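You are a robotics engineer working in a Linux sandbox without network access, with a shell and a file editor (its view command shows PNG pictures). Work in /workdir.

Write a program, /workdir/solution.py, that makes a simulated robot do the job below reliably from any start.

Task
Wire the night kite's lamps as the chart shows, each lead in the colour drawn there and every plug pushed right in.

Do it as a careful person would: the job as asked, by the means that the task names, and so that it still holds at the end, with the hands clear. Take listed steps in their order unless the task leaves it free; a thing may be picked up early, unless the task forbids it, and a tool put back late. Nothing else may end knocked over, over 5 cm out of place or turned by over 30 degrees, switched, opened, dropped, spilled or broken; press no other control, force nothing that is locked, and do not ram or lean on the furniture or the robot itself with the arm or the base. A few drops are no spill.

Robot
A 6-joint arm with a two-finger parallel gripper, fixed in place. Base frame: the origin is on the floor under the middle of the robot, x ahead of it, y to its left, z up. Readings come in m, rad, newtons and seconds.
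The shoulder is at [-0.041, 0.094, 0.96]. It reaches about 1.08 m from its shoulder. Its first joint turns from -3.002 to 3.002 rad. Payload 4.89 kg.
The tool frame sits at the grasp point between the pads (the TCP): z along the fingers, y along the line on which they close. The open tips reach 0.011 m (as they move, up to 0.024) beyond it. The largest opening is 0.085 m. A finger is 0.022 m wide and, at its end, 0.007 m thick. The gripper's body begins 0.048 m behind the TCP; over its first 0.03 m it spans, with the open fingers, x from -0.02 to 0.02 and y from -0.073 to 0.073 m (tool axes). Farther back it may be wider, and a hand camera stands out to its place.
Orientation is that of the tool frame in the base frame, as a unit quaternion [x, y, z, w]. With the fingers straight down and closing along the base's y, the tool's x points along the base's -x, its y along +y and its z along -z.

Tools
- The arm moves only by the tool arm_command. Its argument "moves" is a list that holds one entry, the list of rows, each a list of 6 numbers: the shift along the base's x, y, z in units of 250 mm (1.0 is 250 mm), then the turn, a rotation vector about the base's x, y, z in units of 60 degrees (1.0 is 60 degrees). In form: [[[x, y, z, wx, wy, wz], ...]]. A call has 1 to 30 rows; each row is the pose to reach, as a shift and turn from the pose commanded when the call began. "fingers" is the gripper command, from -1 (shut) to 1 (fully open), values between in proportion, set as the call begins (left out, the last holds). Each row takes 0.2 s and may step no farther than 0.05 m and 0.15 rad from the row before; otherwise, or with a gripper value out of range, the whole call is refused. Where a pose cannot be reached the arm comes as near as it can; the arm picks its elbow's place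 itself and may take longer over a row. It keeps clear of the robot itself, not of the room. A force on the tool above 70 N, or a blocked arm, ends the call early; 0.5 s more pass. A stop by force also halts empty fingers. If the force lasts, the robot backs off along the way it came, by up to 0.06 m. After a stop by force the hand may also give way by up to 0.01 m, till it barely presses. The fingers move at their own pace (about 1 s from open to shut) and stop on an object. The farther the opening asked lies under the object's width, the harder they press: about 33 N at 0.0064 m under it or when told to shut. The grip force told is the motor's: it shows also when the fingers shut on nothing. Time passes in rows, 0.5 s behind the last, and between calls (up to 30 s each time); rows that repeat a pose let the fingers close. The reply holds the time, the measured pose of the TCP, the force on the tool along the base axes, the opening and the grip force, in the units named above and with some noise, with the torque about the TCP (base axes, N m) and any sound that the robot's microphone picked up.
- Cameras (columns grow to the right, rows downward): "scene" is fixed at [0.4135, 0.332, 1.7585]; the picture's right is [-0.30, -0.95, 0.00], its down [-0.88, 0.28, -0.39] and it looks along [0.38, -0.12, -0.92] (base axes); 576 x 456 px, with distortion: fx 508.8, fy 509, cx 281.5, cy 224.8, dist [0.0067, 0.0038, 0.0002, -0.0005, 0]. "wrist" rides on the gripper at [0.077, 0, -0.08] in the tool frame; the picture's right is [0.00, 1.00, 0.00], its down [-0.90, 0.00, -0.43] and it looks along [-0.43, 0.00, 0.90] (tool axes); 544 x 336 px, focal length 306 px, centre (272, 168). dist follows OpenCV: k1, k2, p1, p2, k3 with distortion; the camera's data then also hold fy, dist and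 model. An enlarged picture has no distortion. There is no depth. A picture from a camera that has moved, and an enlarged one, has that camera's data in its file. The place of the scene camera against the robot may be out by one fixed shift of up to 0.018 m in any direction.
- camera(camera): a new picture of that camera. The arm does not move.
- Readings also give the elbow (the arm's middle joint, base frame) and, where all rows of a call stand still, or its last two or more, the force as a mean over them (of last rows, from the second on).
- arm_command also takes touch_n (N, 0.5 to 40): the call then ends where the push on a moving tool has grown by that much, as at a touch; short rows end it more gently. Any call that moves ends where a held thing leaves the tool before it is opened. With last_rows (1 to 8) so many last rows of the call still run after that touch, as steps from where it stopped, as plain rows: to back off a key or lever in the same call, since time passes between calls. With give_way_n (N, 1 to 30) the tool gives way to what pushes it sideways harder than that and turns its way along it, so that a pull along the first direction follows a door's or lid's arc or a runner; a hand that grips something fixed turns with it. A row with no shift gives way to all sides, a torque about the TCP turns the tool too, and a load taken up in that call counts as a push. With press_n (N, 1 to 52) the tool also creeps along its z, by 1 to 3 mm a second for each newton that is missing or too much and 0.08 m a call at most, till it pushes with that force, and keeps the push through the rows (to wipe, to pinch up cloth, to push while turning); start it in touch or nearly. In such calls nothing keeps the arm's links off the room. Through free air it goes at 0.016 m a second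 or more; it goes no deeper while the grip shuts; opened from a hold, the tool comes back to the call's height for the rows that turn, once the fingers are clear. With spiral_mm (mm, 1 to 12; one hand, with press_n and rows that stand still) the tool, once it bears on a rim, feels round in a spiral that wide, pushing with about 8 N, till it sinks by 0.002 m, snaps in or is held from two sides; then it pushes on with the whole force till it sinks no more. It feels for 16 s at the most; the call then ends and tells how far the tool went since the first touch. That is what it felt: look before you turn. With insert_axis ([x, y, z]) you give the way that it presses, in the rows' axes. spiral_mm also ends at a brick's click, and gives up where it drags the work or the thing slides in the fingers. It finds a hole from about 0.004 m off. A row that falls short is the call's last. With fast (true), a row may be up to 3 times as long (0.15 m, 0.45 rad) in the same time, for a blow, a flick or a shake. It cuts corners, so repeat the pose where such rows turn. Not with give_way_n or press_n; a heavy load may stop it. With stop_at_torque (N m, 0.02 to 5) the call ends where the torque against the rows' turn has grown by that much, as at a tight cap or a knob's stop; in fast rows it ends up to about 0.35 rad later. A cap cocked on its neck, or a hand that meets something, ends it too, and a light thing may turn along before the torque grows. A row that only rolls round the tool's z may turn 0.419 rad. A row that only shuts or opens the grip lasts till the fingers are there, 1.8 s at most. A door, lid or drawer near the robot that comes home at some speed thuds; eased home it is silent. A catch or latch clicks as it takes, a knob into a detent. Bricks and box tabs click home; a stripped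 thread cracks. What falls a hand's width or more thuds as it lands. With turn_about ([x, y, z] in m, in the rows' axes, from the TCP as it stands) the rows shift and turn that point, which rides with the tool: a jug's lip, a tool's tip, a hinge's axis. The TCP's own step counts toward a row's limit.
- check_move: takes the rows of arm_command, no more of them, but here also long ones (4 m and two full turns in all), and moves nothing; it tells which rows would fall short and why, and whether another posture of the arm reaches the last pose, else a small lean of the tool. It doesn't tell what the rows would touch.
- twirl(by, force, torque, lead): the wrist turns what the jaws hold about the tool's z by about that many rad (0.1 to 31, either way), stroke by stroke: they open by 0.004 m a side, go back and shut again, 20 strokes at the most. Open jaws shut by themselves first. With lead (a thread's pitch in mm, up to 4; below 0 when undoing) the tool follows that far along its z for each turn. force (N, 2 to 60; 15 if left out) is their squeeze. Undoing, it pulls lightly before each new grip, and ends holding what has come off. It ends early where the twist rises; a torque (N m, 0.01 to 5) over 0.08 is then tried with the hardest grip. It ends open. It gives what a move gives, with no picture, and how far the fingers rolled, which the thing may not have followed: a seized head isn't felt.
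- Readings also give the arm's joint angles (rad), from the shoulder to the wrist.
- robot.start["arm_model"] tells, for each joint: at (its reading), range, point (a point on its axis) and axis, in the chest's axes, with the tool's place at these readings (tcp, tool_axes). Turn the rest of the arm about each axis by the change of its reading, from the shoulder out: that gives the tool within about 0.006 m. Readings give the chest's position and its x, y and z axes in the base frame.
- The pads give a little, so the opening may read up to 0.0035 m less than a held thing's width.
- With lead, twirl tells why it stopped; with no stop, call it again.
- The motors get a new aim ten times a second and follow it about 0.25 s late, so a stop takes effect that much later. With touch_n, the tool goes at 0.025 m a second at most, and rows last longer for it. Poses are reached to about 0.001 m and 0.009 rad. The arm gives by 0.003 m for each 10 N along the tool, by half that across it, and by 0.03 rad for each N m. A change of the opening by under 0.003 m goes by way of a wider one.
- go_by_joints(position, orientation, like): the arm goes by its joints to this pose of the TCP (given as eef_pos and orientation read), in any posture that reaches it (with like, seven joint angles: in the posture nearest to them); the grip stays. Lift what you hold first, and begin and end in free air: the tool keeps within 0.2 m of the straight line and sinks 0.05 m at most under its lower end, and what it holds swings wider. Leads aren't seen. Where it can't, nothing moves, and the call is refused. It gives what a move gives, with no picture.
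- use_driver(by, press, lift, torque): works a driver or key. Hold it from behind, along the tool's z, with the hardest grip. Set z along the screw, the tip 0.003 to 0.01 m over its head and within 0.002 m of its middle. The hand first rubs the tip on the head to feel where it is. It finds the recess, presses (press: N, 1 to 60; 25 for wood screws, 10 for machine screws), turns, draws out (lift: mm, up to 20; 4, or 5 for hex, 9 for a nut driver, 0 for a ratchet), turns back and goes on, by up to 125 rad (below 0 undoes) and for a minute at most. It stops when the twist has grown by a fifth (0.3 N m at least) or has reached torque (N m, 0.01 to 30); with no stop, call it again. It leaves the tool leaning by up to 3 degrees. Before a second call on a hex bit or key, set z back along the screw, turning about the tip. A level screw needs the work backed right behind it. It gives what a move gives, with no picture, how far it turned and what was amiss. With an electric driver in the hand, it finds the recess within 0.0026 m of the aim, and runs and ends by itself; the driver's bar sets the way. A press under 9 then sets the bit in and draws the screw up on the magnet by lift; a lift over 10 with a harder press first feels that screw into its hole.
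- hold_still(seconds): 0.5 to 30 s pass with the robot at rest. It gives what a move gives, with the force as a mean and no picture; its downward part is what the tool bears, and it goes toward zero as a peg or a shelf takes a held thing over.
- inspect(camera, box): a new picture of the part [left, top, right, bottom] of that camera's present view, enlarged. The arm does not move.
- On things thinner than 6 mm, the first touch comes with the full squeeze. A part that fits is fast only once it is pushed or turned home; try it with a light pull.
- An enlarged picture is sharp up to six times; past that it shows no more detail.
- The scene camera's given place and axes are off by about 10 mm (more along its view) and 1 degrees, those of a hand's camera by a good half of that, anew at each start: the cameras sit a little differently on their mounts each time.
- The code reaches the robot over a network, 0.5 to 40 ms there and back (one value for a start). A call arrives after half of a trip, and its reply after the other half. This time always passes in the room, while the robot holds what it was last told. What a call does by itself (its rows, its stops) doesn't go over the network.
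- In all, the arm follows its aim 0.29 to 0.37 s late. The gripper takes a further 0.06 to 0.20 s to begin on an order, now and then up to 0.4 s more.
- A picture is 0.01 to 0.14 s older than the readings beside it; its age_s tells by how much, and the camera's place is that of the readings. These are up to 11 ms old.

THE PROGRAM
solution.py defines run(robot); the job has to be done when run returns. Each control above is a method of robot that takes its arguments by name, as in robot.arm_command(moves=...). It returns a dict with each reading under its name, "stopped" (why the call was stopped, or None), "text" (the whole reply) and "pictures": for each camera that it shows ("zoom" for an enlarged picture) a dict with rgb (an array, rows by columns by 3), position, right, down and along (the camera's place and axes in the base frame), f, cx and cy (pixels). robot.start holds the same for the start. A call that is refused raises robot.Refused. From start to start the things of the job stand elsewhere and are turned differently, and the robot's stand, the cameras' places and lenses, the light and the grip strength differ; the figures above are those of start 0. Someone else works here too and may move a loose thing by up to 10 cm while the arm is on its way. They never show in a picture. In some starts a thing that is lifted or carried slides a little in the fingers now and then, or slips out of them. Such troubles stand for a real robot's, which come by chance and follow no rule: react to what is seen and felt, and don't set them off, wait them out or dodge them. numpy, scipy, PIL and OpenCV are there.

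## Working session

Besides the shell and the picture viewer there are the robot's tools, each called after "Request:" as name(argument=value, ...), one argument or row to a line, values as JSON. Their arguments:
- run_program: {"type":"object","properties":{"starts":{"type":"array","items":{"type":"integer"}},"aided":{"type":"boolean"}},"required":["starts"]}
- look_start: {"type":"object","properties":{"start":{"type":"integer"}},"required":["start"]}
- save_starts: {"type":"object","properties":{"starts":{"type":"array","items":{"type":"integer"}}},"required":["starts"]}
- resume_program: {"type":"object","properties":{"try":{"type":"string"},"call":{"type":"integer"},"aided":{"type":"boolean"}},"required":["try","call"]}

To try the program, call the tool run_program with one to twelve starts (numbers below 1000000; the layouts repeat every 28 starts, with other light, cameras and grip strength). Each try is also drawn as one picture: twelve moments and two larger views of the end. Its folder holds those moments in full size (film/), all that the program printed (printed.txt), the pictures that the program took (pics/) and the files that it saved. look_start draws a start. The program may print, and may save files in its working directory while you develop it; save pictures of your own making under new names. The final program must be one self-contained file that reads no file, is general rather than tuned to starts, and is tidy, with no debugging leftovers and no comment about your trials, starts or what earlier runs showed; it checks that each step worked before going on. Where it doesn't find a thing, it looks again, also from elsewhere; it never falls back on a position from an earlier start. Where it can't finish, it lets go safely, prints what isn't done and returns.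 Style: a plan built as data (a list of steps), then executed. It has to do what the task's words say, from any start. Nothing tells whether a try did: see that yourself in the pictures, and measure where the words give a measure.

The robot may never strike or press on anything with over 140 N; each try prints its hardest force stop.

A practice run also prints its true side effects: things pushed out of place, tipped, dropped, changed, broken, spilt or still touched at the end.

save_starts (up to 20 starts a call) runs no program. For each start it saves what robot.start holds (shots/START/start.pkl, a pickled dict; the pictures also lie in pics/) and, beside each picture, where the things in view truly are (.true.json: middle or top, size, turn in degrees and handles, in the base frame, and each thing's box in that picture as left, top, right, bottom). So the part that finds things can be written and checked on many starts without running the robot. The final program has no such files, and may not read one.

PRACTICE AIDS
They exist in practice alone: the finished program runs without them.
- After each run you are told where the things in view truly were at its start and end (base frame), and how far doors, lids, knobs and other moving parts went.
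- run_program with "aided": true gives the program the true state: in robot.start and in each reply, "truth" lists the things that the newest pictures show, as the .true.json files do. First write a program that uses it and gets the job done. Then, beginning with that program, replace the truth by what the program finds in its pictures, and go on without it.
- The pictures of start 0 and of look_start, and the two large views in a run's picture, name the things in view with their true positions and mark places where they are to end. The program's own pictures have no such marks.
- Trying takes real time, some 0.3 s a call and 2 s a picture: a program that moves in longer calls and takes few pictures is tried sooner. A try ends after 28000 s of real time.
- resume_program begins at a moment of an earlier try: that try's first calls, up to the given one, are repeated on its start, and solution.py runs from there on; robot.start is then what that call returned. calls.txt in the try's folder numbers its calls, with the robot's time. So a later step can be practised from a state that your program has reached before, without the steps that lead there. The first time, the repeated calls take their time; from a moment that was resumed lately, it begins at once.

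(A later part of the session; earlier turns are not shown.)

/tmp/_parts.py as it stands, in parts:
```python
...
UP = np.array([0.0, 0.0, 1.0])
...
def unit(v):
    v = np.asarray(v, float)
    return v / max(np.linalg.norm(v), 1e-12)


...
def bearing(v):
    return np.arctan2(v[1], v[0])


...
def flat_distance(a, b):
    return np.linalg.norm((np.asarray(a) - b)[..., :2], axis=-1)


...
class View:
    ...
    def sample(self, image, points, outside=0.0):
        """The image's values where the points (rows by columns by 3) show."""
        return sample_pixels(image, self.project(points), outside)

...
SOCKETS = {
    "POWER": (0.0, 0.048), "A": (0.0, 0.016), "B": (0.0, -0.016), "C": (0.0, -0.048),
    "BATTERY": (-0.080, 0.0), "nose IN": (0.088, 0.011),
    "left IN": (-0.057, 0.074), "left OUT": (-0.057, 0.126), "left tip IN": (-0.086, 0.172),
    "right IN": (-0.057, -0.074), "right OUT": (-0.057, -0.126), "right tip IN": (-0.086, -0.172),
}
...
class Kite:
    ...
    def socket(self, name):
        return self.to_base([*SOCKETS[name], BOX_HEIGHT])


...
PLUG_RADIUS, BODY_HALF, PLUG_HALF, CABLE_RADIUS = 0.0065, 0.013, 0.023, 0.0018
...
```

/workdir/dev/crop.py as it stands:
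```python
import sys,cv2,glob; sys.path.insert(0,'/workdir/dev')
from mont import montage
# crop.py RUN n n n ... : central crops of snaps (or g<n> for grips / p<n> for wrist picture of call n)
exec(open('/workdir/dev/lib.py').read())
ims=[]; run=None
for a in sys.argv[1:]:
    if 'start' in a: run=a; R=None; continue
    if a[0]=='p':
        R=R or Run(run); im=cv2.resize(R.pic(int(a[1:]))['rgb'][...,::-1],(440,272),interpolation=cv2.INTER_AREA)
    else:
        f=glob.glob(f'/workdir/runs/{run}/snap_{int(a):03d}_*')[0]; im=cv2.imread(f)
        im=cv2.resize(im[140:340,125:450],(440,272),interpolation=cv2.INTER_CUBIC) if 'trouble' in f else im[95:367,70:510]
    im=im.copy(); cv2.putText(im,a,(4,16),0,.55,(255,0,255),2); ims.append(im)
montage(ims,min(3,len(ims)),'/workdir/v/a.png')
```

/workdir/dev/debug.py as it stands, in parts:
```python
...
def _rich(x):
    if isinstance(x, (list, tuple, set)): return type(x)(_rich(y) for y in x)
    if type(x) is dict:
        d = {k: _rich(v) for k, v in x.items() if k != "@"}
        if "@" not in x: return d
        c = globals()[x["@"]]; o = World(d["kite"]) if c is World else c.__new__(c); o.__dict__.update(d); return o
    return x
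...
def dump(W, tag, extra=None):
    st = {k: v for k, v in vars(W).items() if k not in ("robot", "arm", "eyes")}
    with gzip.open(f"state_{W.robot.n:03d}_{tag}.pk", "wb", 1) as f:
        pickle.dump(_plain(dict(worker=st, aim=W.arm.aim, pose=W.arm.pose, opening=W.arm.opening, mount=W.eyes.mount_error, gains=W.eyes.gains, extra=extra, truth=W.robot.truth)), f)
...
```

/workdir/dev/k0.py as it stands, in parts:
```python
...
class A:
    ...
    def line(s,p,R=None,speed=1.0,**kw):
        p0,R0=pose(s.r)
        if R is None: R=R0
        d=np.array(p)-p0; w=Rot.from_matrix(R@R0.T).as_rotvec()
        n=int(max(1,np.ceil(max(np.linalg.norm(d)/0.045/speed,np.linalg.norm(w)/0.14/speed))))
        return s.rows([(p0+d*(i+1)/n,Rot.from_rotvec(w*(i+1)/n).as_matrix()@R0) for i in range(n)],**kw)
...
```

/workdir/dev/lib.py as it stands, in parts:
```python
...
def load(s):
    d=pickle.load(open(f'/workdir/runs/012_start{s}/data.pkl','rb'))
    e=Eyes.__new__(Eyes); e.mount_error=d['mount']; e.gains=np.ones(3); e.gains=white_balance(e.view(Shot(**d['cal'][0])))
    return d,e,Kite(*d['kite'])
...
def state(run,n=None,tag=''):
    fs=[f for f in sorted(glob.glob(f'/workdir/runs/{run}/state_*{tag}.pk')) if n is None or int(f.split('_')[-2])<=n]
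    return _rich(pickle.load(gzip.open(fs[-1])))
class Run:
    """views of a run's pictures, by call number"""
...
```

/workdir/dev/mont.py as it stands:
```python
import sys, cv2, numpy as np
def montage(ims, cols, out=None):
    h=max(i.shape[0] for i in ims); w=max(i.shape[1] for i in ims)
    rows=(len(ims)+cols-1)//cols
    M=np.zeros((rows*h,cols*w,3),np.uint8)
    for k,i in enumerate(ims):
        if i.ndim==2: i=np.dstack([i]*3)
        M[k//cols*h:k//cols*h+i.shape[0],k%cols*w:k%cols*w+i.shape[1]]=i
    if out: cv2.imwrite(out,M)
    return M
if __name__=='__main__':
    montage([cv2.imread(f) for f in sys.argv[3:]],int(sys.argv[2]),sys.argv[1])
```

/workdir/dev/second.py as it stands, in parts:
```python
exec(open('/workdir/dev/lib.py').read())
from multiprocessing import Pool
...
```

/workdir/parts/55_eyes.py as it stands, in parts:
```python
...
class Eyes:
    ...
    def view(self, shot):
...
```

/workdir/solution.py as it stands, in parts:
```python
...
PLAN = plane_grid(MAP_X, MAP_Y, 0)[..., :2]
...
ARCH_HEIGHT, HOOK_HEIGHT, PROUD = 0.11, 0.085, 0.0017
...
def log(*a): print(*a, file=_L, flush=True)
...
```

View /workdir/v/a.png

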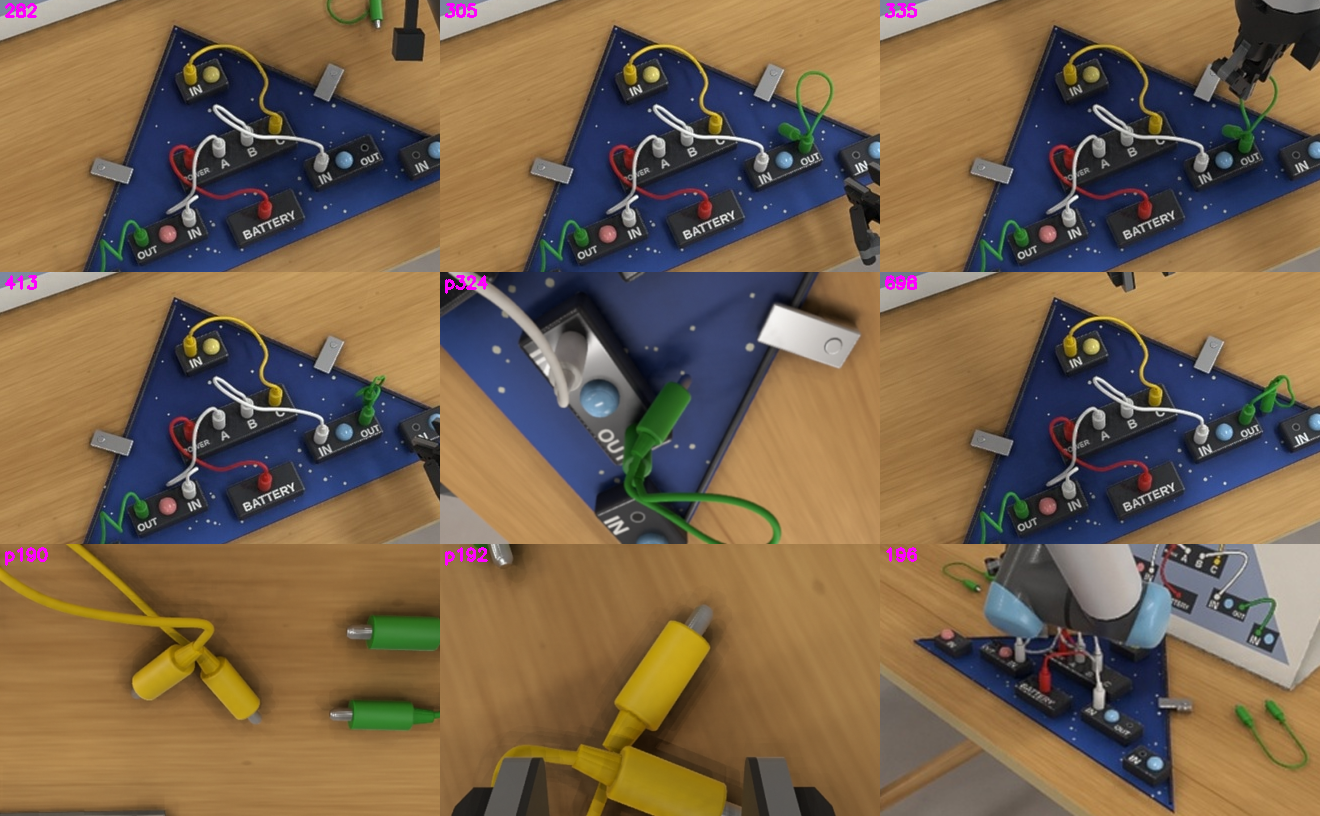

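```bash
cd /workdir && cat parts/40_world.py; sed -n '/wire (.green., .left OUT/,/FAULT/p' runs/027_start73/log.txt | cut -c1-140 | head -14; python3 dev/crop.py 027_start73 p270 p272 p291 p293 p322 p441 027_start66 p42 p44 p60 027_start68 p43 p45 p61
```

```text
# ---------------------------------------------------------------- what stands on the table, as maps of heights

CELL = 0.002
MAP_X, MAP_Y = np.arange(-0.26, 0.56, CELL), np.arange(-0.68, 0.68, CELL)
PLAN = plane_grid(MAP_X, MAP_Y, 0)[..., :2]
SEATED_HEIGHT = BOX_HEIGHT + BODY_HALF
ARCH_HEIGHT, HOOK_HEIGHT, PROUD = 0.11, 0.085, 0.0017
NO_LOAD = np.zeros((0, 3))


def cell_at(x, y):
    return tuple(np.int32((values - marks[0]) / CELL + 0.5).clip(0, len(marks) - 1)
                 for values, marks in ((x, MAP_X), (y, MAP_Y)))


def distance_to_segment(points, start, end):
    start, way = np.asarray(start)[:2], (np.asarray(end) - start)[:2]
    share = np.clip((points[..., :2] - start) @ way / max(way @ way, 1e-12), 0, 1)
    return np.linalg.norm(points[..., :2] - start - share[..., None] * way, axis=-1)


def kite_heights():
    x, y = PLAN[..., 0], PLAN[..., 1]
    parts = [0.0012 * cv2.fillPoly(np.zeros(x.shape, np.uint8), [np.int32((SAIL - PLAN[0, 0])[:, ::-1] / CELL)], 1)]
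    parts += [0.006 * (distance_to_segment(PLAN, SAIL[0], tip) < 0.004) for tip in SAIL[1:]]
    parts += [0.014 * (distance_to_segment(PLAN, *clamp) < 0.0095) for clamp in CLAMPS]
    parts += [BOX_HEIGHT * ((x > x0) & (x < x1) & (y > y0) & (y < y1)) for x0, x1, y0, y1 in BOXES]
    for lamp in LAMPS:
        dome = LAMP_RADIUS ** 2 - flat_distance(PLAN, lamp) ** 2
        parts.append((BOX_HEIGHT + np.sqrt(np.abs(dome))) * (dome > 0))
    return np.max(parts, 0).astype(np.float32)


def grown(heights, cells):
    """The map with all that stands up made wider and higher."""
    return cv2.dilate(heights + cells * CELL * np.float32(heights > 0.002), disc(cells))


class Obstacles:
    """Tells what it costs to put the hand somewhere: nothing in free air, endless in something solid."""

    def __init__(self, kite, solid, cables, arches, hooks):
        prices, layers = zip((np.inf, np.maximum(solid, 0.0005)), (4, grown(solid, 1)), (2, grown(solid, 2)),
                             (0.7, grown(solid, 5)), (5, cables), (1.5, cv2.dilate(cables, disc(2))),
                             (2, arches), (0.7, cv2.blur(arches, (41, 41)) * 1.3), (3, hooks), (8, 0.8 * hooks))
        self.kite, self.prices, self.layers = kite, np.array(prices), np.stack(layers, -1)
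        self.ceiling = self.layers.max(-1)

    def depths(self, points):
        """How deep the points reach into each layer."""
        x, y, z = rot_z(-self.kite.yaw) @ (points.T - self.kite.origin[:, None])
        rows, columns = cell_at(x, y)
        low = np.flatnonzero(z < self.ceiling[rows, columns])
        return (self.layers[rows[low], columns[low]] - z[low, None]).max(0, initial=0)

    def cost(self, pose, opening, load=NO_LOAD):
        """The load is given as offsets from the TCP, along the base's axes."""
        joints = joints_for(*pose)
        if joints is None:
            return np.inf
        wrist = np.array(arm_points(joints)[1:4])[:, None] + JOINT_SHELL
        points = np.vstack([pose[0] + hand_points(round(opening, 3)) @ pose[1].T, pose[0] + load, *wrist])
        strain = 2 * ramp(joints[2], 0.6, JOINT_LOW[2]) + 2 * ramp(abs(joints[5]), 2.7, JOINT_HIGH[5])
        return self.prices[self.depths(points) > 0].sum() + strain


class World:
    """The kite, the chart, the loose leads as last seen, and the plugs that have been put in."""

    def __init__(self, kite):
        self.kite, self.grid = kite, kite.to_base(plane_grid(MAP_X, MAP_Y, 0))
        self.fittings = kite_heights()
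        self.chart = np.zeros_like(self.fittings)
        self.table = np.zeros(self.fittings.shape, bool)
        self.loose = {colour: np.zeros(self.fittings.shape, bool) for colour in COLOURS}
        self.plugged, self.arches, self.trailing = {}, set(), {}

    def cell(self, points):
        local = self.kite.to_kite(points)
        return cell_at(local[..., 0], local[..., 1])

    def seated(self, socket, colour):
        return Plug(colour, self.kite.socket(socket) + BODY_HALF * UP, -UP)

    def note_pulled_out(self, socket):
        """The socket is empty again; its plug should be somewhere near."""
        plug = Plug(self.plugged.pop(socket), self.kite.socket(socket), heading(0))
        self.trailing.pop(socket, None)
        for ends in [ends for ends in self.arches if socket in ends]:
            self.arches.remove(ends)
            self.trailing[ends[ends[0] == socket]] = plug

    def has_lookalike(self, view, point):
        """Whether a label, a lamp, a clamp or a plug that is in shows at the point, and might pass for a loose plug."""
        lamps = [(*lamp, BOX_HEIGHT + 0.004) for lamp in LAMPS]
        clamps = [(*spot, 0.012) for clamp in CLAMPS for spot in np.linspace(*clamp, 3)]
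        fixed = self.kite.to_base(lamps + clamps + [(*SOCKETS[socket], SEATED_HEIGHT) for socket in self.plugged])
        pixel = view.project(point)
        return (np.linalg.norm(view.project(fixed) - pixel, axis=1).min() < 11
                or self.fittings[self.cell(view.on_plane(pixel, self.kite.table + BOX_HEIGHT))] > 0.02)

    def may_trail(self, anchor, plug):
        """Whether a cable from the socket would reach to the plug."""
        return flat_distance(plug.at(-PLUG_HALF), self.kite.socket(anchor)) < LEAD_SPAN[plug.colour] - 0.04

    def may_lie(self, plug):
        """Whether a loose plug could be there: not within the kite's fittings, the chart or a plug that is in."""
        cell = self.cell(plug.centre)
        return (plug.centre[2] - self.kite.table > max(self.fittings[cell], self.chart[cell]) + 0.003
                and all(flat_distance(plug.centre, self.kite.socket(socket)) > 0.009 for socket in self.plugged))

    def note_table(self, view):
        """Marks the table's bare top; holes in the wood's colour are things that lie on it."""
        wood = view.sample(colour_map(view, "wood"), self.grid) > 0.5
        self.table = cv2.morphologyEx(np.uint8(wood), cv2.MORPH_CLOSE, disc(10)).astype(bool) & (self.chart == 0)

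    def note_leads(self, views):
        """Marks what all the views show lying on the table or the sail."""
        points = self.grid + 0.004 * UP
        seen = np.all([view.sees(points) for view in views], 0)
        ground = (self.table | (self.fittings > 0)) & (cv2.dilate(self.fittings, disc(2)) < 0.01)
        for colour in COLOURS:
            shows = np.uint8([view.sample(colour_map(view, colour), points) > 0.3 for view in views])
            found = shows[0].astype(bool) & np.all([cv2.dilate(other, disc(2)) for other in shows], 0)
            self.loose[colour] = np.where(seen, found & ground, self.loose[colour])

    def lead_of(self, plug):
        """The cells of the plug's lead, also beyond other leads that cross it."""
        everything = cv2.dilate(np.uint8(sum(self.loose.values()) > 0), disc(2))
        labels = ndimage.label(everything)[0]
        return (labels == labels[self.cell(plug.centre)]) & self.loose[plug.colour]

    def lies_free(self, plug, others):
        """Whether the lead shows unbroken from this plug to another."""
        labels = ndimage.label(self.loose[plug.colour], np.ones((3, 3)))[0]
        own = labels[self.cell(plug.centre)]
        return any(labels[self.cell(other.centre)] == own for other in others if other is not plug)

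    def cable_spots(self, colour):
        """Straight pieces of the loose cables of one colour, each given as a plug that might lie there."""
        cells = cv2.erode(np.uint8(self.table | (self.fittings > 0)), disc(4)) * self.loose[colour]
        labels = ndimage.label(cv2.dilate(cells, disc(3)))[0] * cells
        points, spots = self.grid[(labels > 0) & (np.bincount(labels.ravel())[labels] > 100)], []
        for socket in [socket for socket, plugged in self.plugged.items() if plugged == colour]:
            reach = LEAD_SPAN[colour] * (1 if socket in self.trailing else 0.43)
            points = points[flat_distance(points, self.kite.socket(socket)) > reach]
        for point in points:
            piece = points[flat_distance(points, point) < 0.014]
            if len(piece) > 12 and all(flat_distance(point, spot.centre) > 0.009 for spot in spots):
                spreads, ways = np.linalg.eigh(np.cov(piece[:, :2].T))
                if spreads[0] < 0.0025 ** 2 and spreads[1] > 0.0065 ** 2:
                    spots.append(Plug(colour, piece.mean(0) + PLUG_RADIUS * UP, np.r_[ways[:, 1], 0]))
        return spots

    def forget(self, colour, cells):
        self.loose[colour] &= ~cells

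    def obstacles(self, target=None, also_plugged=(), left_out=None):
        """The target plug is no obstacle to the hand that goes for it."""
        loose = np.uint8(sum(self.loose.values()) > 0)
        if target is not None:
            loose[distance_to_segment(self.grid, target.at(-0.022), target.at(0.018)) < 0.0105] = 0
        solid = np.max([self.fittings, self.chart, 0.0135 * cv2.morphologyEx(loose, cv2.MORPH_OPEN, disc(2))], 0)
        apart = np.full(solid.shape, np.inf)
        for socket in {*self.plugged, *also_plugged} - {left_out}:
            apart = np.minimum(apart, flat_distance(PLAN, SOCKETS[socket]))
        solid = np.maximum(solid, (SEATED_HEIGHT + BODY_HALF) * (apart < 0.007) + 0.015 * (apart < 0.004))
        hooks = HOOK_HEIGHT * (apart < 0.012)
        return Obstacles(self.kite, *np.float32([solid, 0.0045 * loose, self.cables_aloft(), hooks]))

    def cables_aloft(self):
        """About how high the cables of the plugs that are in may stand."""
        heights = np.zeros_like(self.fittings)
        for socket, plug in self.trailing.items():
            near = distance_to_segment(self.grid, self.kite.socket(socket), plug.centre) < 0.02
            heights[near] = HOOK_HEIGHT * ramp(flat_distance(self.grid[near], plug.centre), 0.06, 0.16)
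        for ends in self.arches:
            heights[distance_to_segment(PLAN, *(SOCKETS[end] for end in ends)) < 0.025] = ARCH_HEIGHT
        return heights
#173 t515 r637 wire ('green', 'left OUT', 'left tip IN')
   #178 survey -> g[83.0 239.4] g[42.0 235.1] g[-36.1 -283.6] g[-17.5 -310.8]
   #182 look_closely -> green [-34.9 -283.8 6.5] az23 el0 m0.94 err [0.5 0.2 -0.8] moved along [1.0] aside [-0.6] daz1
   #188 pick -> phi40 yaw-157 open20 cost2.1 w0.0127 grip43.2
   layout left OUT yaw-20 way0 cost10.5
      #192 heard=thud None F=[0.0, -0.1, 0.6] w=0.0303 
!! #193 FAULT travel 0.9 green anchor=None
#197 t582 r704 wire ('green', 'left OUT', 'left tip IN')
   #202 survey -> g[41.8 235.5] g[82.9 239.8] g[177.9 108.1]
   #206 look_closely -> green [43.1 234.0 6.5] az-81 el0 m0.93 err ? moved along [1.6] aside [1.0] daz-0
   #211 pick -> phi45 yaw119 open33 cost3.3 w0.0129 grip43.0
   layout left OUT yaw-10 way75 cost14.1
   #216 push_home -> left OUT yaw-10 off [0.5 0.3 1.7]
   #219 plug_first_end -> landed [-106.7 -230.9 0.8]Traceback (most recent call last):
  File "/workdir/dev/crop.py", line 9, in <module>
    R=R or Run(run); im=cv2.resize(R.pic(int(a[1:]))['rgb'][...,::-1],(440,272),interpolation=cv2.INTER_AREA)
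                                   ~~~~~^^^^^^^^^^^^
  File "<string>", line 43, in pic
ValueError: 293 is not in list
```

View /workdir/v/a.png

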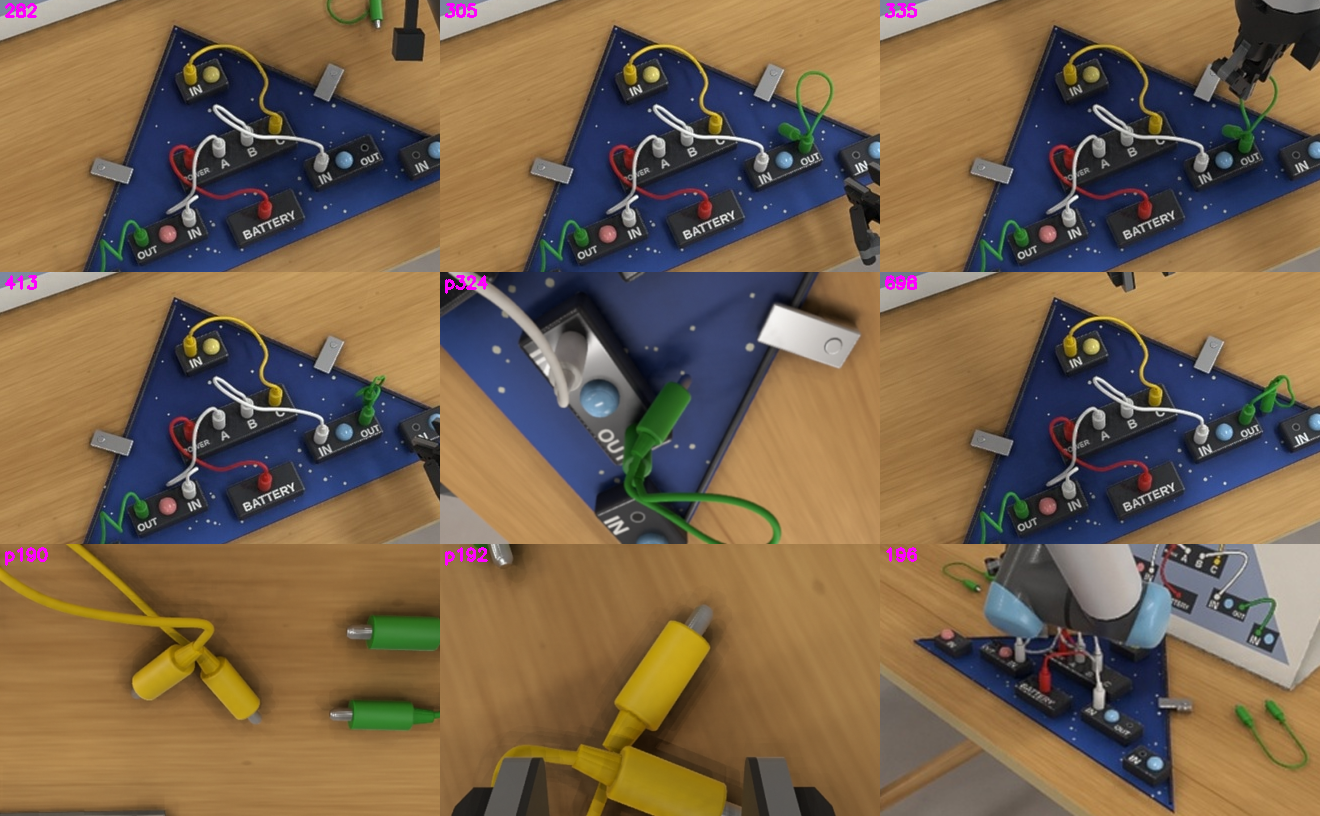

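```bash
cd /workdir && python3 dev/crop.py 027_start73 p270 p291 p441 027_start66 p42 p44 p60 027_start68 p43 p45 p61
```

```text
(no output)
```

View /workdir/v/a.png

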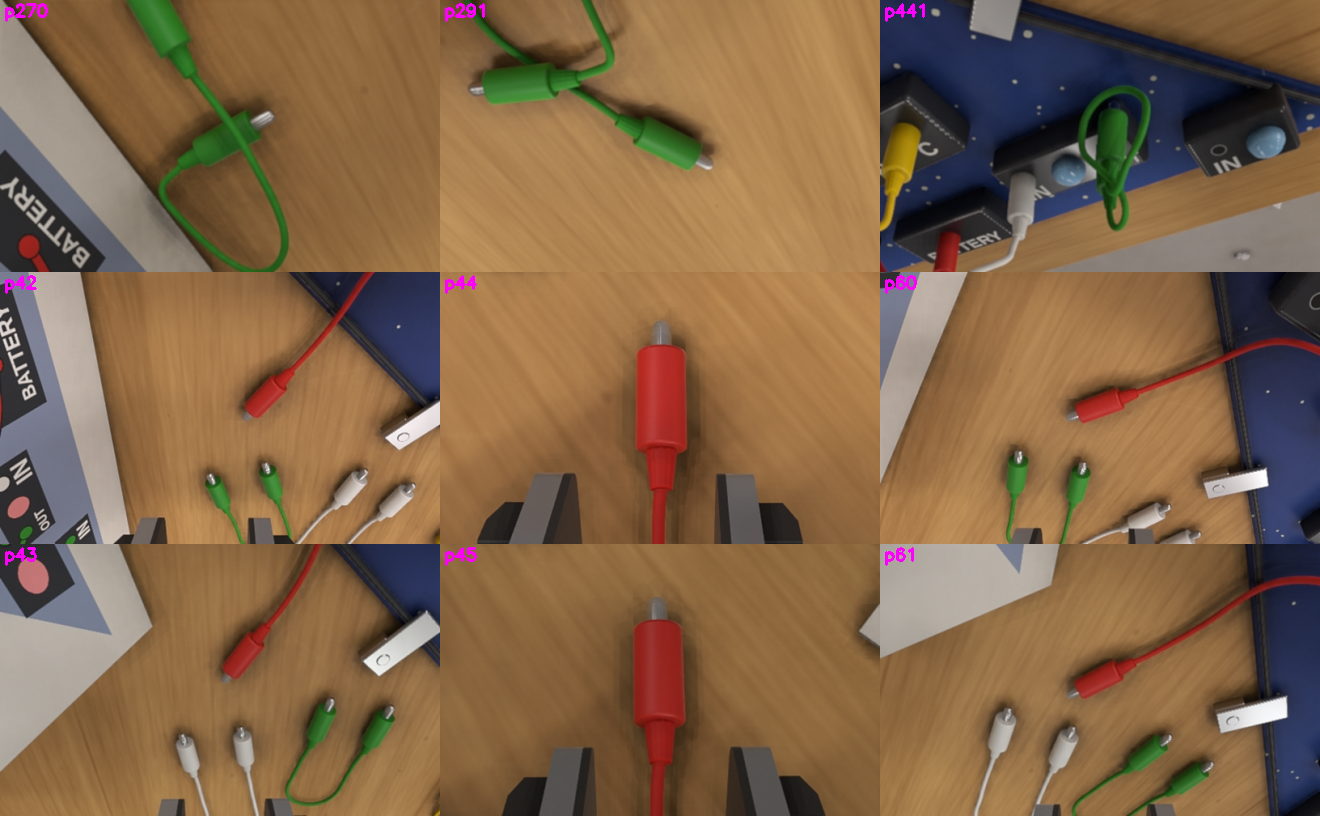

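```bash
cd /workdir && grep -B5 -A3 "did not go" runs/027_start64/log.txt runs/027_start75/log.txt | cut -d/ -f3- | cut -c9-170; ls runs/026_start79 runs/027_start64 | grep -E "trouble.jpg" | tr '\n' ' '; python3 - <<'E'
exec(open('/workdir/dev/lib.py').read())
ims=[]
for run in sorted(glob.glob('/workdir/runs/026_start*')):
    kite=state(os.path.basename(run))['worker']['world'].kite
    for f in sorted(glob.glob(run+'/grip_*')):
        v,held,tr,seat=_rich(pickle.load(gzip.open(f)))
        if 'left IN'!=min(SOCKETS,key=lambda s:flat_distance(kite.socket(s),seat.centre)): continue
        im=cv2.resize(v.rgb[:230,92:452,::-1],(270,172),interpolation=cv2.INTER_AREA).copy()
        cv2.putText(im,run.split('start')[1]+':'+f[-6:-3],(2,165),0,.5,(255,0,255),2); ims.append(im)
while len(ims)%5: ims.append(np.zeros_like(ims[0]))
cv2.imwrite('/workdir/v/a.png',np.vstack([np.hstack(ims[i:i+5]) for i in range(0,len(ims),5)]))
E
```

```text
   #78 plug_first_end -> landed [-13.2 -1.8 0.8]
   #82 look_closely -> white [162.3 106.0 6.5] az15 el0 m0.87 err [1.0 -0.3 -0.8] moved along [-12.4] aside [-2.6] daz-15
   #87 pick -> phi49 yaw-135 open37 cost6.3 w0.0132 grip31.2
      #90 heard=None row 10 touch F=[0.3, -0.5, 1.6] w=0.0129 
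      #91 heard=None None F=[7.6, 10.3, 3.4] w=0.0132 [0.0006, -0.005, -0.0032]
!! #91 push_home: the plug did not go into left IN
#92 t282 r406 recover held=True anchor=A w=0.0132
#92 t282 r406 put_back 
#97 t298 r427 wire ('white', 'A', 'left IN')

   #367 survey -> g[31.3 -202.0]
   #371 look_closely -> green [30.8 -202.1 6.5] az-83 el-0 m0.91 err ? moved along [-0.0] aside [-0.5] daz1
   #377 pick -> phi45 yaw87 open29 cost3.4 w0.0128 grip31.2
      #380 heard=None row 9: touch F=[0.0, 0.1, 1.0] w=0.0128 
      #381 heard=None None F=[-2.4, 5.5, 8.8] w=0.0128 [0.0072, -0.0008, -0.0024]
!! #381 push_home: the plug did not go into right tip IN
#382 t1027 r1270 recover held=True anchor=right OUT w=0.0128
#382 t1027 r1270 put_back 
#387 t1042 r1287 wire ('green', 'right OUT', 'right tip IN')
snap_096_trouble.jpg snap_254_trouble.jpg snap_269_trouble.jpg snap_282_trouble.jpg snap_092_trouble.jpg snap_116_trouble.jpg snap_238_trouble.jpg snap_269_trouble.jpg snap_282_trouble.jpg 
```

View /workdir/v/a.png

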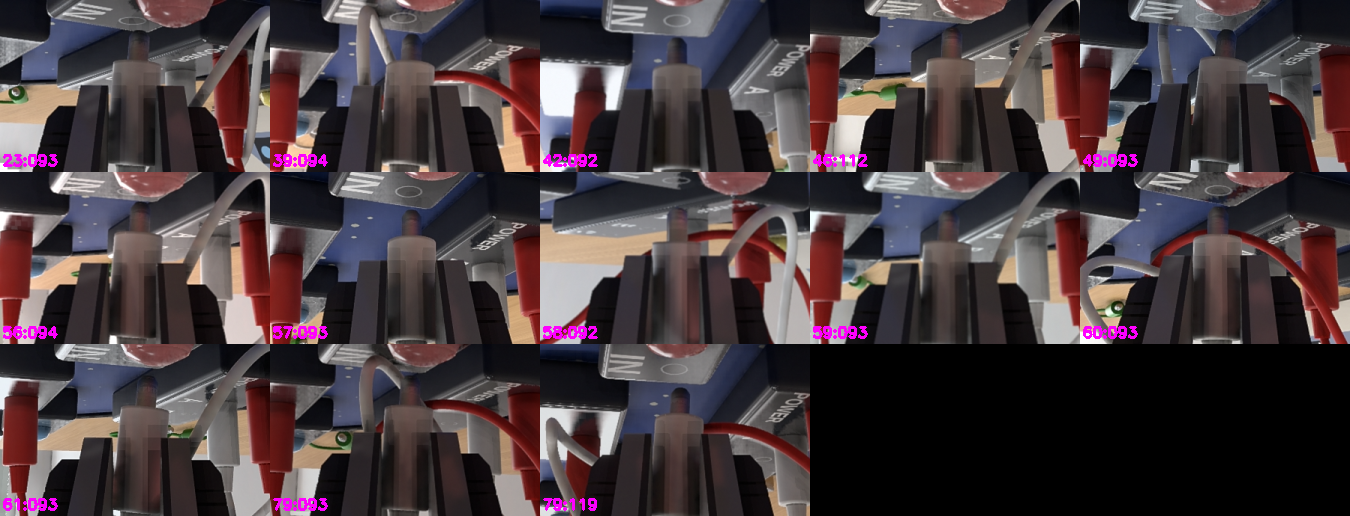

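```bash
cd /workdir && cat parts/55_eyes.py | sed -n 1,136p; cat > dev/seats.py <<'E'
exec(open('/workdir/dev/lib.py').read())
# all seat looks of some batches -> /tmp/seats.pk : (run, call, socket, colour, rise, err, view, kite)
out=[]
COL={'POWER':'red','BATTERY':'red','C':'yellow','nose IN':'yellow','A':'white','B':'white','left IN':'white','right IN':'white'}
for run in sorted(sum([glob.glob(f'/workdir/runs/{b}_start*') for b in sys.argv[1:]],[])):
    R=Run(os.path.basename(run))
    for m in re.finditer(r'#(\d+) look_at_seat -> (.*?) rise (\S+) err (.*)',R.log):
        try: v=R.view(int(m[1]))
        except Exception as e: continue
        err=None if '?' in m[4] else np.array(m[4].strip('[]').split(),float)
        out.append((R.run,int(m[1]),m[2],COL.get(m[2],'green'),float(m[3]),err,vars(v),vars(R.kite)))
pickle.dump(out,open('/tmp/seats.pk','wb')); print(len(out))
E
python3 dev/seats.py 022 024 026 027
```

```text
# ---------------------------------------------------------------- the hand's camera

def looking_at(target, distance, yaw, slant, over_fingers=0.0):
    """The tool pose whose camera sees the target from that far, slanting from straight down.

    The target shows at an angle over the picture's middle, away from the fingers.
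    """
    axes = hand(yaw, np.arcsin(0.43) - slant - over_fingers)
    sight = CAMERA_AXES @ [0, -np.sin(over_fingers), np.cos(over_fingers)]
    return target - axes @ (CAMERA_AT + distance * sight), axes


def viewpoints(obstacles, target, distance, opening, yaws=range(-150, 181, 30), slants=(5, 20, 35, 50)):
    """Free poses from which the camera sees the target, each with its cost."""
    poses = [looking_at(target, distance, *np.radians(angles), 0.15) for angles in product(yaws, slants)]
    return [(cost, pose) for pose in poses if (cost := obstacles.cost(pose, opening)) < 4]


def effort(start, end):
    return np.abs(joints_for(*end, strict=False) - joints_for(*start, strict=False)).max()


def sight_on(plug, camera):
    """From which side of its length a camera sees the plug, and how nearly end on."""
    back, normal = unit(camera - plug.centre), plug.normal()
    return np.arctan2(back @ np.cross(plug.axis, normal), back @ normal), abs(back @ plug.axis)


def camera_place(pose):
    return pose[0] + pose[1] @ CAMERA_AT


def stereo_pair(obstacles, plug, start, opening):
    """Two poses that see a plug from either side of its length."""
    options = []
    for cost, pose in viewpoints(obstacles, plug.centre, 0.25, opening):
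        side, end_on = sight_on(plug, camera_place(pose))
        steep = unit(camera_place(pose) - plug.centre)[2]
        options.append((cost + 4 * ramp(end_on, 0.4, 0.9) + 2 * ramp(steep, 0.8, 0.5), side, joints_for(*pose), pose))
    if not options:
        raise Trouble("the camera can't be brought to a plug")
    pair = min(product(options, repeat=2), key=lambda two: (
        two[0][0] + two[1][0] + 10 * ramp(abs(wrap(two[0][1] - two[1][1])), 0.9, 0)
        + np.abs(two[0][2] - two[1][2]).max() / 3))
    return sorted((option[3] for option in pair), key=lambda pose: effort(start, pose))


def well_seen(plug, views):
    """Whether two views pin the plug down."""
    (first, first_end_on), (second, second_end_on) = (sight_on(plug, view.position) for view in views)
    whole = all(view.sees(np.array([[plug.at(-0.03), plug.at(0.025)]])).all() for view in views)
    return whole and abs(wrap(first - second)) > 0.5 and max(first_end_on, second_end_on) < 0.8


@dataclass
class Shot:
    picture: dict
    tcp: np.ndarray
    opening: float


class Eyes:
    """Takes pictures with the hand's camera and learns how that camera sits on its mount."""

    def __init__(self, robot, arm):
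        self.robot, self.arm = robot, arm
        self.mount_error, self.gains = np.zeros(6), np.ones(3)
        self.lens = self.view(self.shoot())

    def shoot(self, box=None):
        if box is None:
            picture = self.robot.camera(camera="wrist")["pictures"]["wrist"]
        else:
            picture = self.robot.inspect(camera="wrist", box=[int(edge) for edge in box])["pictures"]["zoom"]
        return Shot(picture, self.arm.pose[0], self.arm.opening)

    def placed(self, shot, mount_error):
        """Place and axes of the camera, and axes of the tool, when the shot was taken."""
        given = camera_axes(shot.picture)
        tool = given @ CAMERA_AXES.T
        return shot.tcp + tool @ (CAMERA_AT + mount_error[:3]), given @ rotation(mount_error[3:]), tool

    def view(self, shot):
        position, axes, tool = self.placed(shot, self.mount_error)
        view = View(shot.picture, position, axes)
        view.gains = self.gains
        for corners in finger_blocks(shot.opening):
            outline = view.project(shot.tcp + corners.reshape(-1, 3) @ tool.T)
            cv2.fillConvexPoly(view.hidden, cv2.convexHull(np.int32(np.clip(outline, -9999, 9999))), 1)
        view.hidden = cv2.dilate(view.hidden, np.ones((int(view.focal[0] / 120) * 2 + 1,) * 2))
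        return view

    def before_lens(self, point):
        position, axes = self.arm.pose
        return ((point - position) @ axes - CAMERA_AT - self.mount_error[:3]) @ CAMERA_AXES

    def has_in_view(self, point):
        local = self.before_lens(point)
        return (np.abs(local[:2]) + 0.025 < local[2] * self.lens.size / 2 / self.lens.focal).all()

    def look(self, at, span):
        """An enlarged view that shows span metres of the picture's height round a point."""
        local = self.before_lens(at)
        half = self.lens.size / 2 * np.clip(self.lens.focal[0] * span / local[2] / self.lens.size[1], 1 / 6, 1)
        middle = np.clip(local[:2] / local[2] * self.lens.focal + self.lens.centre, half, self.lens.size - half)
        return self.view(self.shoot([*(middle - half), *(middle + half)]))

    def look_wide(self):
        """The whole view at twice the size, put together from four enlarged ones."""
        width, height = self.lens.size // 2
        shots = [[self.shoot([x, y, x + width, y + height]) for x in (0, width)] for y in (0, height)]
        rgb = np.vstack([np.hstack([shot.picture["rgb"] for shot in row]) for row in shots])
        return self.view(Shot({**shots[0][0].picture, "rgb": rgb}, shots[0][0].tcp, shots[0][0].opening))

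    def calibrate(self, shots, kite):
        """Fits the camera's mount and the kite's pose to the sockets' rings; returns the kite, or None."""
        for slack in (0.012, 0.004, 0.002):
            views = [self.view(shot) for shot in shots]
            seen = [(view, name, pixel) for view, name in product(views, SOCKETS)
                    if (pixel := find_ring(view, kite.socket(name), slack)) is not None]
            if len(seen) < 5 * len(shots):
                return None

            def misfit(values):
                trial = Kite(values[6:9], values[9])
                for view, shot in zip(views, shots):
                    view.position, view.axes, _ = self.placed(shot, values[:6])
                errors = [view.project(trial.socket(name)) - pixel for view, name, pixel in seen]
                return np.r_[np.concatenate(errors), values[:6] * 20]

            guess = np.r_[self.mount_error, kite.origin, kite.yaw]
            fit = least_squares(misfit, guess, loss="cauchy", f_scale=0.5, x_scale=0.001)
            self.mount_error, kite = fit.x[:6], Kite(fit.x[6:9], fit.x[9])
        return kite if np.median(np.abs(fit.fun)) < 0.4 else None
899
```

```bash
cd /workdir && cat > dev/seats2.py <<'E'
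exec(open('/workdir/dev/lib.py').read())
D=pickle.load(open('/tmp/seats.pk','rb'))
def mk(c,d): o=c.__new__(c); o.__dict__.update(d); return o
def strip(v,spot):
    side=unit(np.cross(UP,v.position-spot)); 
    z,y=np.meshgrid(np.arange(.036,-.012,-.00025),np.arange(-.016,.016,.00025),indexing='ij')
    return np.uint8(v.sample(v.rgb.astype(np.float32),spot+z[...,None]*UP+y[...,None]*side).clip(0,255))[...,::-1].copy()
E
python3 - <<'E'
exec(open('/workdir/dev/seats2.py').read())
ims=[]
bad=[('024_start39','left IN'),('024_start42','left IN'),('024_start46','left IN'),('022_start23','C'),('022_start16','left IN'),('026_start39','left IN'),('026_start49','left IN'),('026_start60','left IN')]
for run,n,s,c,rise,err,v,k in D:
    if (run,s) in bad:
        v,k=mk(View,v),mk(Kite,k); spot=k.socket(s); im=cv2.resize(strip(v,spot),None,fx=1.3,fy=1.3)
        b=np.degrees(bearing(v.position-spot)); cv2.line(im,(83,0),(83,12),(0,255,0),1)
        cv2.putText(im,f"{run[1:3]}_{run[-2:]} b{b:.0f} r{rise}",(2,240),0,.42,(255,0,255),1); ims.append(im); print(run,s,n,round(b),rise,err)
while len(ims)%8: ims.append(np.zeros_like(ims[0]))
cv2.imwrite('/workdir/v/a.png',np.vstack([np.hstack(ims[i:i+8]) for i in range(0,len(ims),8)]))
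E
```

```text
022_start16 left IN 99 60 0.8 [-0.1  0.9 -0.8]
022_start16 left IN 306 -31 -0.2 [-0.1  0.9 -0.8]
022_start23 C 219 -90 0.2 [ 0.1 -0.9 -1.7]
022_start23 C 315 -90 0.6 [ 0.1 -0.9 -1.7]
024_start39 left IN 101 90 1.2 [ 0.3 -1.2 -1.6]
024_start39 left IN 306 -120 0.9 [-0.7 -1.2 -1.6]
024_start42 left IN 141 100 1.0 [ 0.2 -1.9 -2.5]
024_start42 left IN 387 -98 -0.2 [ 0.2 -1.9 -2.5]
024_start46 left IN 153 121 0.8 [ 0.2 -2.  -1.7]
026_start39 left IN 99 110 0.0 [ 0.2 -0.3  0.3]
026_start39 left IN 322 -30 0.0 [ 0.2 -0.3  0.3]
026_start49 left IN 98 109 0.0 [ 0.  -0.1  0.2]
026_start49 left IN 299 -91 0.0 [ 0.  -0.1  0.2]
026_start60 left IN 98 119 0.4 [ 0.2 -0.  -0.3]
026_start60 left IN 346 -101 0.0 [ 0.2 -0.  -0.3]
```

View /workdir/v/a.png

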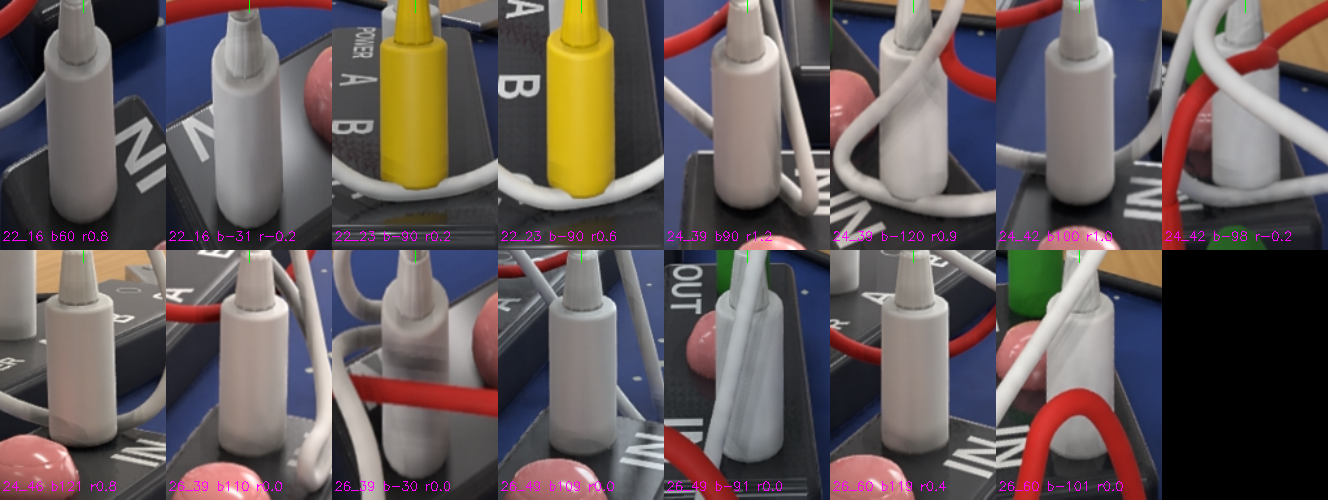

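```bash
cd /workdir && cat > /tmp/lean.py <<'E'
exec(open('/workdir/dev/seats2.py').read())
def lean_of(view, socket):
    """How far a plug in the socket leans across the view (rad), and how clearly both its sides show."""
    side, rgb = unit(np.cross(UP, view.position - socket)), cv2.GaussianBlur(np.log(view.rgb.astype(np.float32) + 12), (0, 0), 0.8)
    leans, shifts, heights = np.radians(np.arange(-14, 14.1, 0.5)), np.arange(-0.001, 0.00101, 0.0002), np.arange(0.002, 0.024, 0.001)
    middles = shifts[:, None, None] + np.tan(leans)[:, None] * heights
    def step(across):
        inner, outer = (view.sample(rgb, socket + heights[:, None] * UP + (middles + np.sign(across) * e + across)[..., None] * side) for e in (-0.0004, 0.0004))
        return np.minimum(np.linalg.norm(inner - outer, axis=-1), 0.5).mean(-1)
    l, r = step(-PLUG_RADIUS), step(PLUG_RADIUS)
    s = l + r; i, j = np.unravel_index(s.argmax(), s.shape)
    return np.degrees(leans[j]), shifts[i] * 1000, min(l[i, j], r[i, j]), s[i, j] - s[:, abs(leans - leans[j]) > 0.07].max()
out=[]
for run,n,s,c,rise,err,v,k in D:
    v,k=mk(View,v),mk(Kite,k); spot=k.socket(s)
    out.append((*lean_of(v,spot),run,n,s,np.degrees(bearing(v.position-spot)),err))
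pickle.dump(out,open('/tmp/lean.pk','wb'))
a=np.array([o[:4] for o in out]); print(np.unique(np.round(abs(a[:,0])),return_counts=True)); print(np.quantile(a[:,2],[.01,.05,.25,.5]),np.quantile(a[:,3],[.01,.05,.25,.5]), a[:,1].std())
ims=[]
for o,d in zip(out,D):
    if abs(o[0])>=3:
        print(*[round(float(x),2) for x in o[:4]],*o[4:7],round(o[7]),o[8]); v,k=mk(View,d[6]),mk(Kite,d[7]); im=strip(v,k.socket(d[2])); cv2.putText(im,f"{o[0]:.1f} {o[2]:.2f}",(2,185),0,.42,(255,0,255),1); ims.append(im)
ims=ims[:40]
while len(ims)%10: ims.append(np.zeros_like(ims[0]))
cv2.imwrite('/workdir/v/a.png',np.vstack([np.hstack(ims[i:i+10]) for i in range(0,len(ims),10)]))
E
python3 /tmp/lean.py | head -50
```

```text
Traceback (most recent call last):
  File "/tmp/lean.py", line 16, in <module>
    out.append((*lean_of(v,spot),run,n,s,np.degrees(bearing(v.position-spot)),err))
                 ~~~~~~~^^^^^^^^
  File "/tmp/lean.py", line 10, in lean_of
    l, r = step(-PLUG_RADIUS), step(PLUG_RADIUS)
           ~~~~^^^^^^^^^^^^^^
  File "/tmp/lean.py", line 8, in step
    inner, outer = (view.sample(rgb, socket + heights[:, None] * UP + (middles + np.sign(across) * e + across)[..., None] * side) for e in (-0.0004, 0.0004))
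    ^^^^^^^^^^^^
  File "/tmp/lean.py", line 8, in <genexpr>
    inner, outer = (view.sample(rgb, socket + heights[:, None] * UP + (middles + np.sign(across) * e + across)[..., None] * side) for e in (-0.0004, 0.0004))
                    ~~~~~~~~~~~^^^^^^^^^^^^^^^^^^^^^^^^^^^^^^^^^^^^^^^^^^^^^^^^^^^^^^^^^^^^^^^^^^^^^^^^^^^^^^^^^^^^^^^^^^^^^^^^^^
  File "/tmp/_parts.py", line 163, in sample
    return sample_pixels(image, self.project(points), outside)
  File "/tmp/_parts.py", line 170, in sample_pixels
    return cv2.remap(image, np.clip(pixels, -9999, 9999).astype(np.float32), None, cv2.INTER_LINEAR,
           ~~~~~~~~~^^^^^^^^^^^^^^^^^^^^^^^^^^^^^^^^^^^^^^^^^^^^^^^^^^^^^^^^^^^^^^^^^^^^^^^^^^^^^^^^
cv2.error: OpenCV(4.12.0) /io/opencv/modules/imgproc/src/imgwarp.cpp:1821: error: (-215:Assertion failed) ((map1.type() == CV_32FC2 || map1.type() == CV_16SC2) && map2.empty()) || (map1.type() == CV_32FC1 && map2.type() == CV_32FC1) in function 'remap'
```

```bash
cd /workdir && python3 - <<'E'
s=open('/tmp/lean.py').read()
a=s.index('def lean_of'); b=s.index('out=[]')
s=s[:a]+'''def lean_of(view, socket):
    """How far a plug in the socket leans across the view (rad), and how clearly that shows."""
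    side, light = unit(np.cross(UP, view.position - socket)), np.log(view.rgb.astype(np.float32) + 12)
    leans, scores, step = np.radians(np.arange(-14, 14.1, 0.5)), [], 0.0002
    heights, across = np.meshgrid(np.arange(0.002, 0.024, 0.001), np.arange(-45, 46) * step, indexing="ij")
    for lean in leans:
        strip = view.sample(light, socket + heights[..., None] * UP + (across + np.tan(lean) * heights)[..., None] * side)
        edges = np.linalg.norm(ndimage.gaussian_filter1d(strip, 1.5, axis=1, order=1), axis=2)
        edges = np.sqrt(edges).mean(0)
        scores.append((edges[8:18] * edges[73:83]))
    scores = np.array(scores); j, i = np.unravel_index(scores.argmax(), scores.shape); s = scores.max(1)
    return np.degrees(leans[j]), (i - 4.5) * .2, s[j], s[j] / s[abs(leans) < 0.04].max()
'''+s[b:]
open('/tmp/lean.py','w').write(s)
E
python3 /tmp/lean.py | head -50
```

```text
(array([ 0.,  1.,  2.,  3.,  4., 14.]), array([615, 172, 100,   8,   3,   1]))
[0.0863 0.1313 0.196  0.2389] [1. 1. 1. 1.] 0.28068552119941126
-3.5 -0.5 0.2 1.1 022_start18 327 right OUT -58 None
-3.0 -0.1 0.3 1.01 022_start23 310 B -60 [-0.   1.1 -0.7]
-14.0 -0.3 0.07 2.01 024_start47 377 left IN -31 [ 0.  -0.   0.5]
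-3.0 -0.3 0.34 1.07 026_start58 349 right IN -60 [ 1.   0.8 -4.7]
-3.0 0.7 0.16 1.01 026_start59 319 left tip IN 89 [0.2 0.1 0.6]
3.0 -0.3 0.26 1.02 026_start61 306 BATTERY -98 [-0.6  0.1 -0.3]
-3.0 -0.1 0.17 1.04 027_start65 262 left tip IN 88 [-0.2  0.1 -0.1]
3.0 -0.1 0.25 1.03 027_start69 422 left OUT -30 [-0.8 -0.1 -2. ]
3.0 -0.3 0.09 1.03 027_start73 674 POWER -119 [-0.1 -0.   0.2]
3.5 0.3 0.17 1.08 027_start73 696 right OUT -149 [-0.9  0.9 -0.8]
3.0 0.3 0.3 1.01 027_start77 234 C -74 [-1.2  0.2 -0.2]
3.5 -0.5 0.27 1.07 027_start77 347 C -55 [-1.2  0.2 -0.2]
```

```bash
cd /workdir
grep -n "RUN_IN" runs/024_start39/solution.py; sed -n '/^def finish/,/^def choose_onward/p' runs/024_start39/solution.py; cat dev/sub.py; cat parts/10_geometry.py | sed -n 1,75p
```

```text
765:STAND_OFF, HOVER, RUN_IN, DRAG, SLACK, HOOK = 0.05, 0.017, 0.03, 0.02, 0.012, 0.027
1037:    run_in = skim(obstacles, held, np.linspace(hover - RUN_IN * heading(yaw), hover, 6), axes) or [(hover, axes)]
def finish(obstacles, world, anchor, socket, pose, held, costs):
    """Cost, yaw and rows for taking a tethered plug from its grasp to just over its socket.

    The plug comes in low and from behind, so as to push other cables aside rather than down.
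    """
    seated, anchor = world.seated(socket, held.colour), world.seated(anchor, held.colour).centre
    cost, yaw = choose_yaw(costs, bearing(anchor - seated.centre))
    hover, axes = shifted(seat_pose(held, seated, yaw), HOVER * UP)
    run_in = skim(obstacles, held, np.linspace(hover - RUN_IN * heading(yaw), hover, 6), axes) or [(hover, axes)]
    leg, turn = orbit(held, pose, run_in[0], anchor)
    rows = rows_along(leg, 0.7, smooth=True) + run_in
    worst = max(obstacles.cost(row, HELD_OPENING) for row in rows[3:]) if within_reach(rows) else np.inf
    cost += turn + 15 * covers_socket(world, anchor, [held.placed(row).centre for row in rows])
    return cost + min(worst, 4) / 2 if np.isfinite(worst) else np.inf, yaw, rows


def choose_onward_grasp(obstacles, world, anchor, socket, plug):
def sub(f,a,b):
    f='/workdir/'+(f if '/' in f else 'parts/'+[x for x in __import__('os').listdir('/workdir/parts') if x.startswith(f)][0])
    s=open(f).read(); assert s.count(a)==1,(f,a,s.count(a)); open(f,'w').write(s.replace(a,b))
def between(f,a,b,new):
    """replace from the start of a up to (not including) b"""
    f='/workdir/'+(f if '/' in f else 'parts/'+[x for x in __import__('os').listdir('/workdir/parts') if x.startswith(f)][0])
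    s=open(f).read(); assert s.count(a)==1,(f,a,s.count(a)); i=s.index(a); j=s.index(b,i) if b else len(s); open(f,'w').write(s[:i]+new+s[j:])
"""Wire the night kite's lamps as its chart shows."""
from collections import Counter, defaultdict
from contextlib import suppress
from dataclasses import dataclass
from functools import lru_cache
from itertools import product, takewhile
from typing import Callable

import cv2
import numpy as np
from scipy import ndimage
from scipy.optimize import least_squares
from scipy.spatial.transform import Rotation
from scipy.special import expit

UP = np.array([0.0, 0.0, 1.0])


class Trouble(Exception):
    """A step did not work out."""


def unit(v):
    v = np.asarray(v, float)
    return v / max(np.linalg.norm(v), 1e-12)


def rot_x(a):
    return np.array([[1, 0, 0], [0, np.cos(a), -np.sin(a)], [0, np.sin(a), np.cos(a)]])


def rot_y(a):
    return np.array([[np.cos(a), 0, np.sin(a)], [0, 1, 0], [-np.sin(a), 0, np.cos(a)]])


def rot_z(a):
    return np.array([[np.cos(a), -np.sin(a), 0], [np.sin(a), np.cos(a), 0], [0, 0, 1]])


def rotation(vector):
    return cv2.Rodrigues(np.asarray(vector, float))[0]


def turn_between(start, end):
    """Rotation vector, in the base frame, that takes one orientation to another."""
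    return cv2.Rodrigues(end @ start.T)[0].ravel()


def aligning(start, end):
    """The shortest turn that takes one direction to another."""
    return rotation(unit(np.cross(start, end)) * np.arccos(np.clip(start @ end, -1, 1)))


def heading(angle):
    return np.array([np.cos(angle), np.sin(angle), 0.0])


def bearing(v):
    return np.arctan2(v[1], v[0])


def wrap(angle):
    return (angle + np.pi) % (2 * np.pi) - np.pi


def ramp(values, zero, one):
    return np.clip((values - zero) / (one - zero), 0, 1)


def disc(radius):
    return cv2.getStructuringElement(cv2.MORPH_ELLIPSE, (2 * radius + 1,) * 2)


def flat_distance(a, b):
    return np.linalg.norm((np.asarray(a) - b)[..., :2], axis=-1)
```

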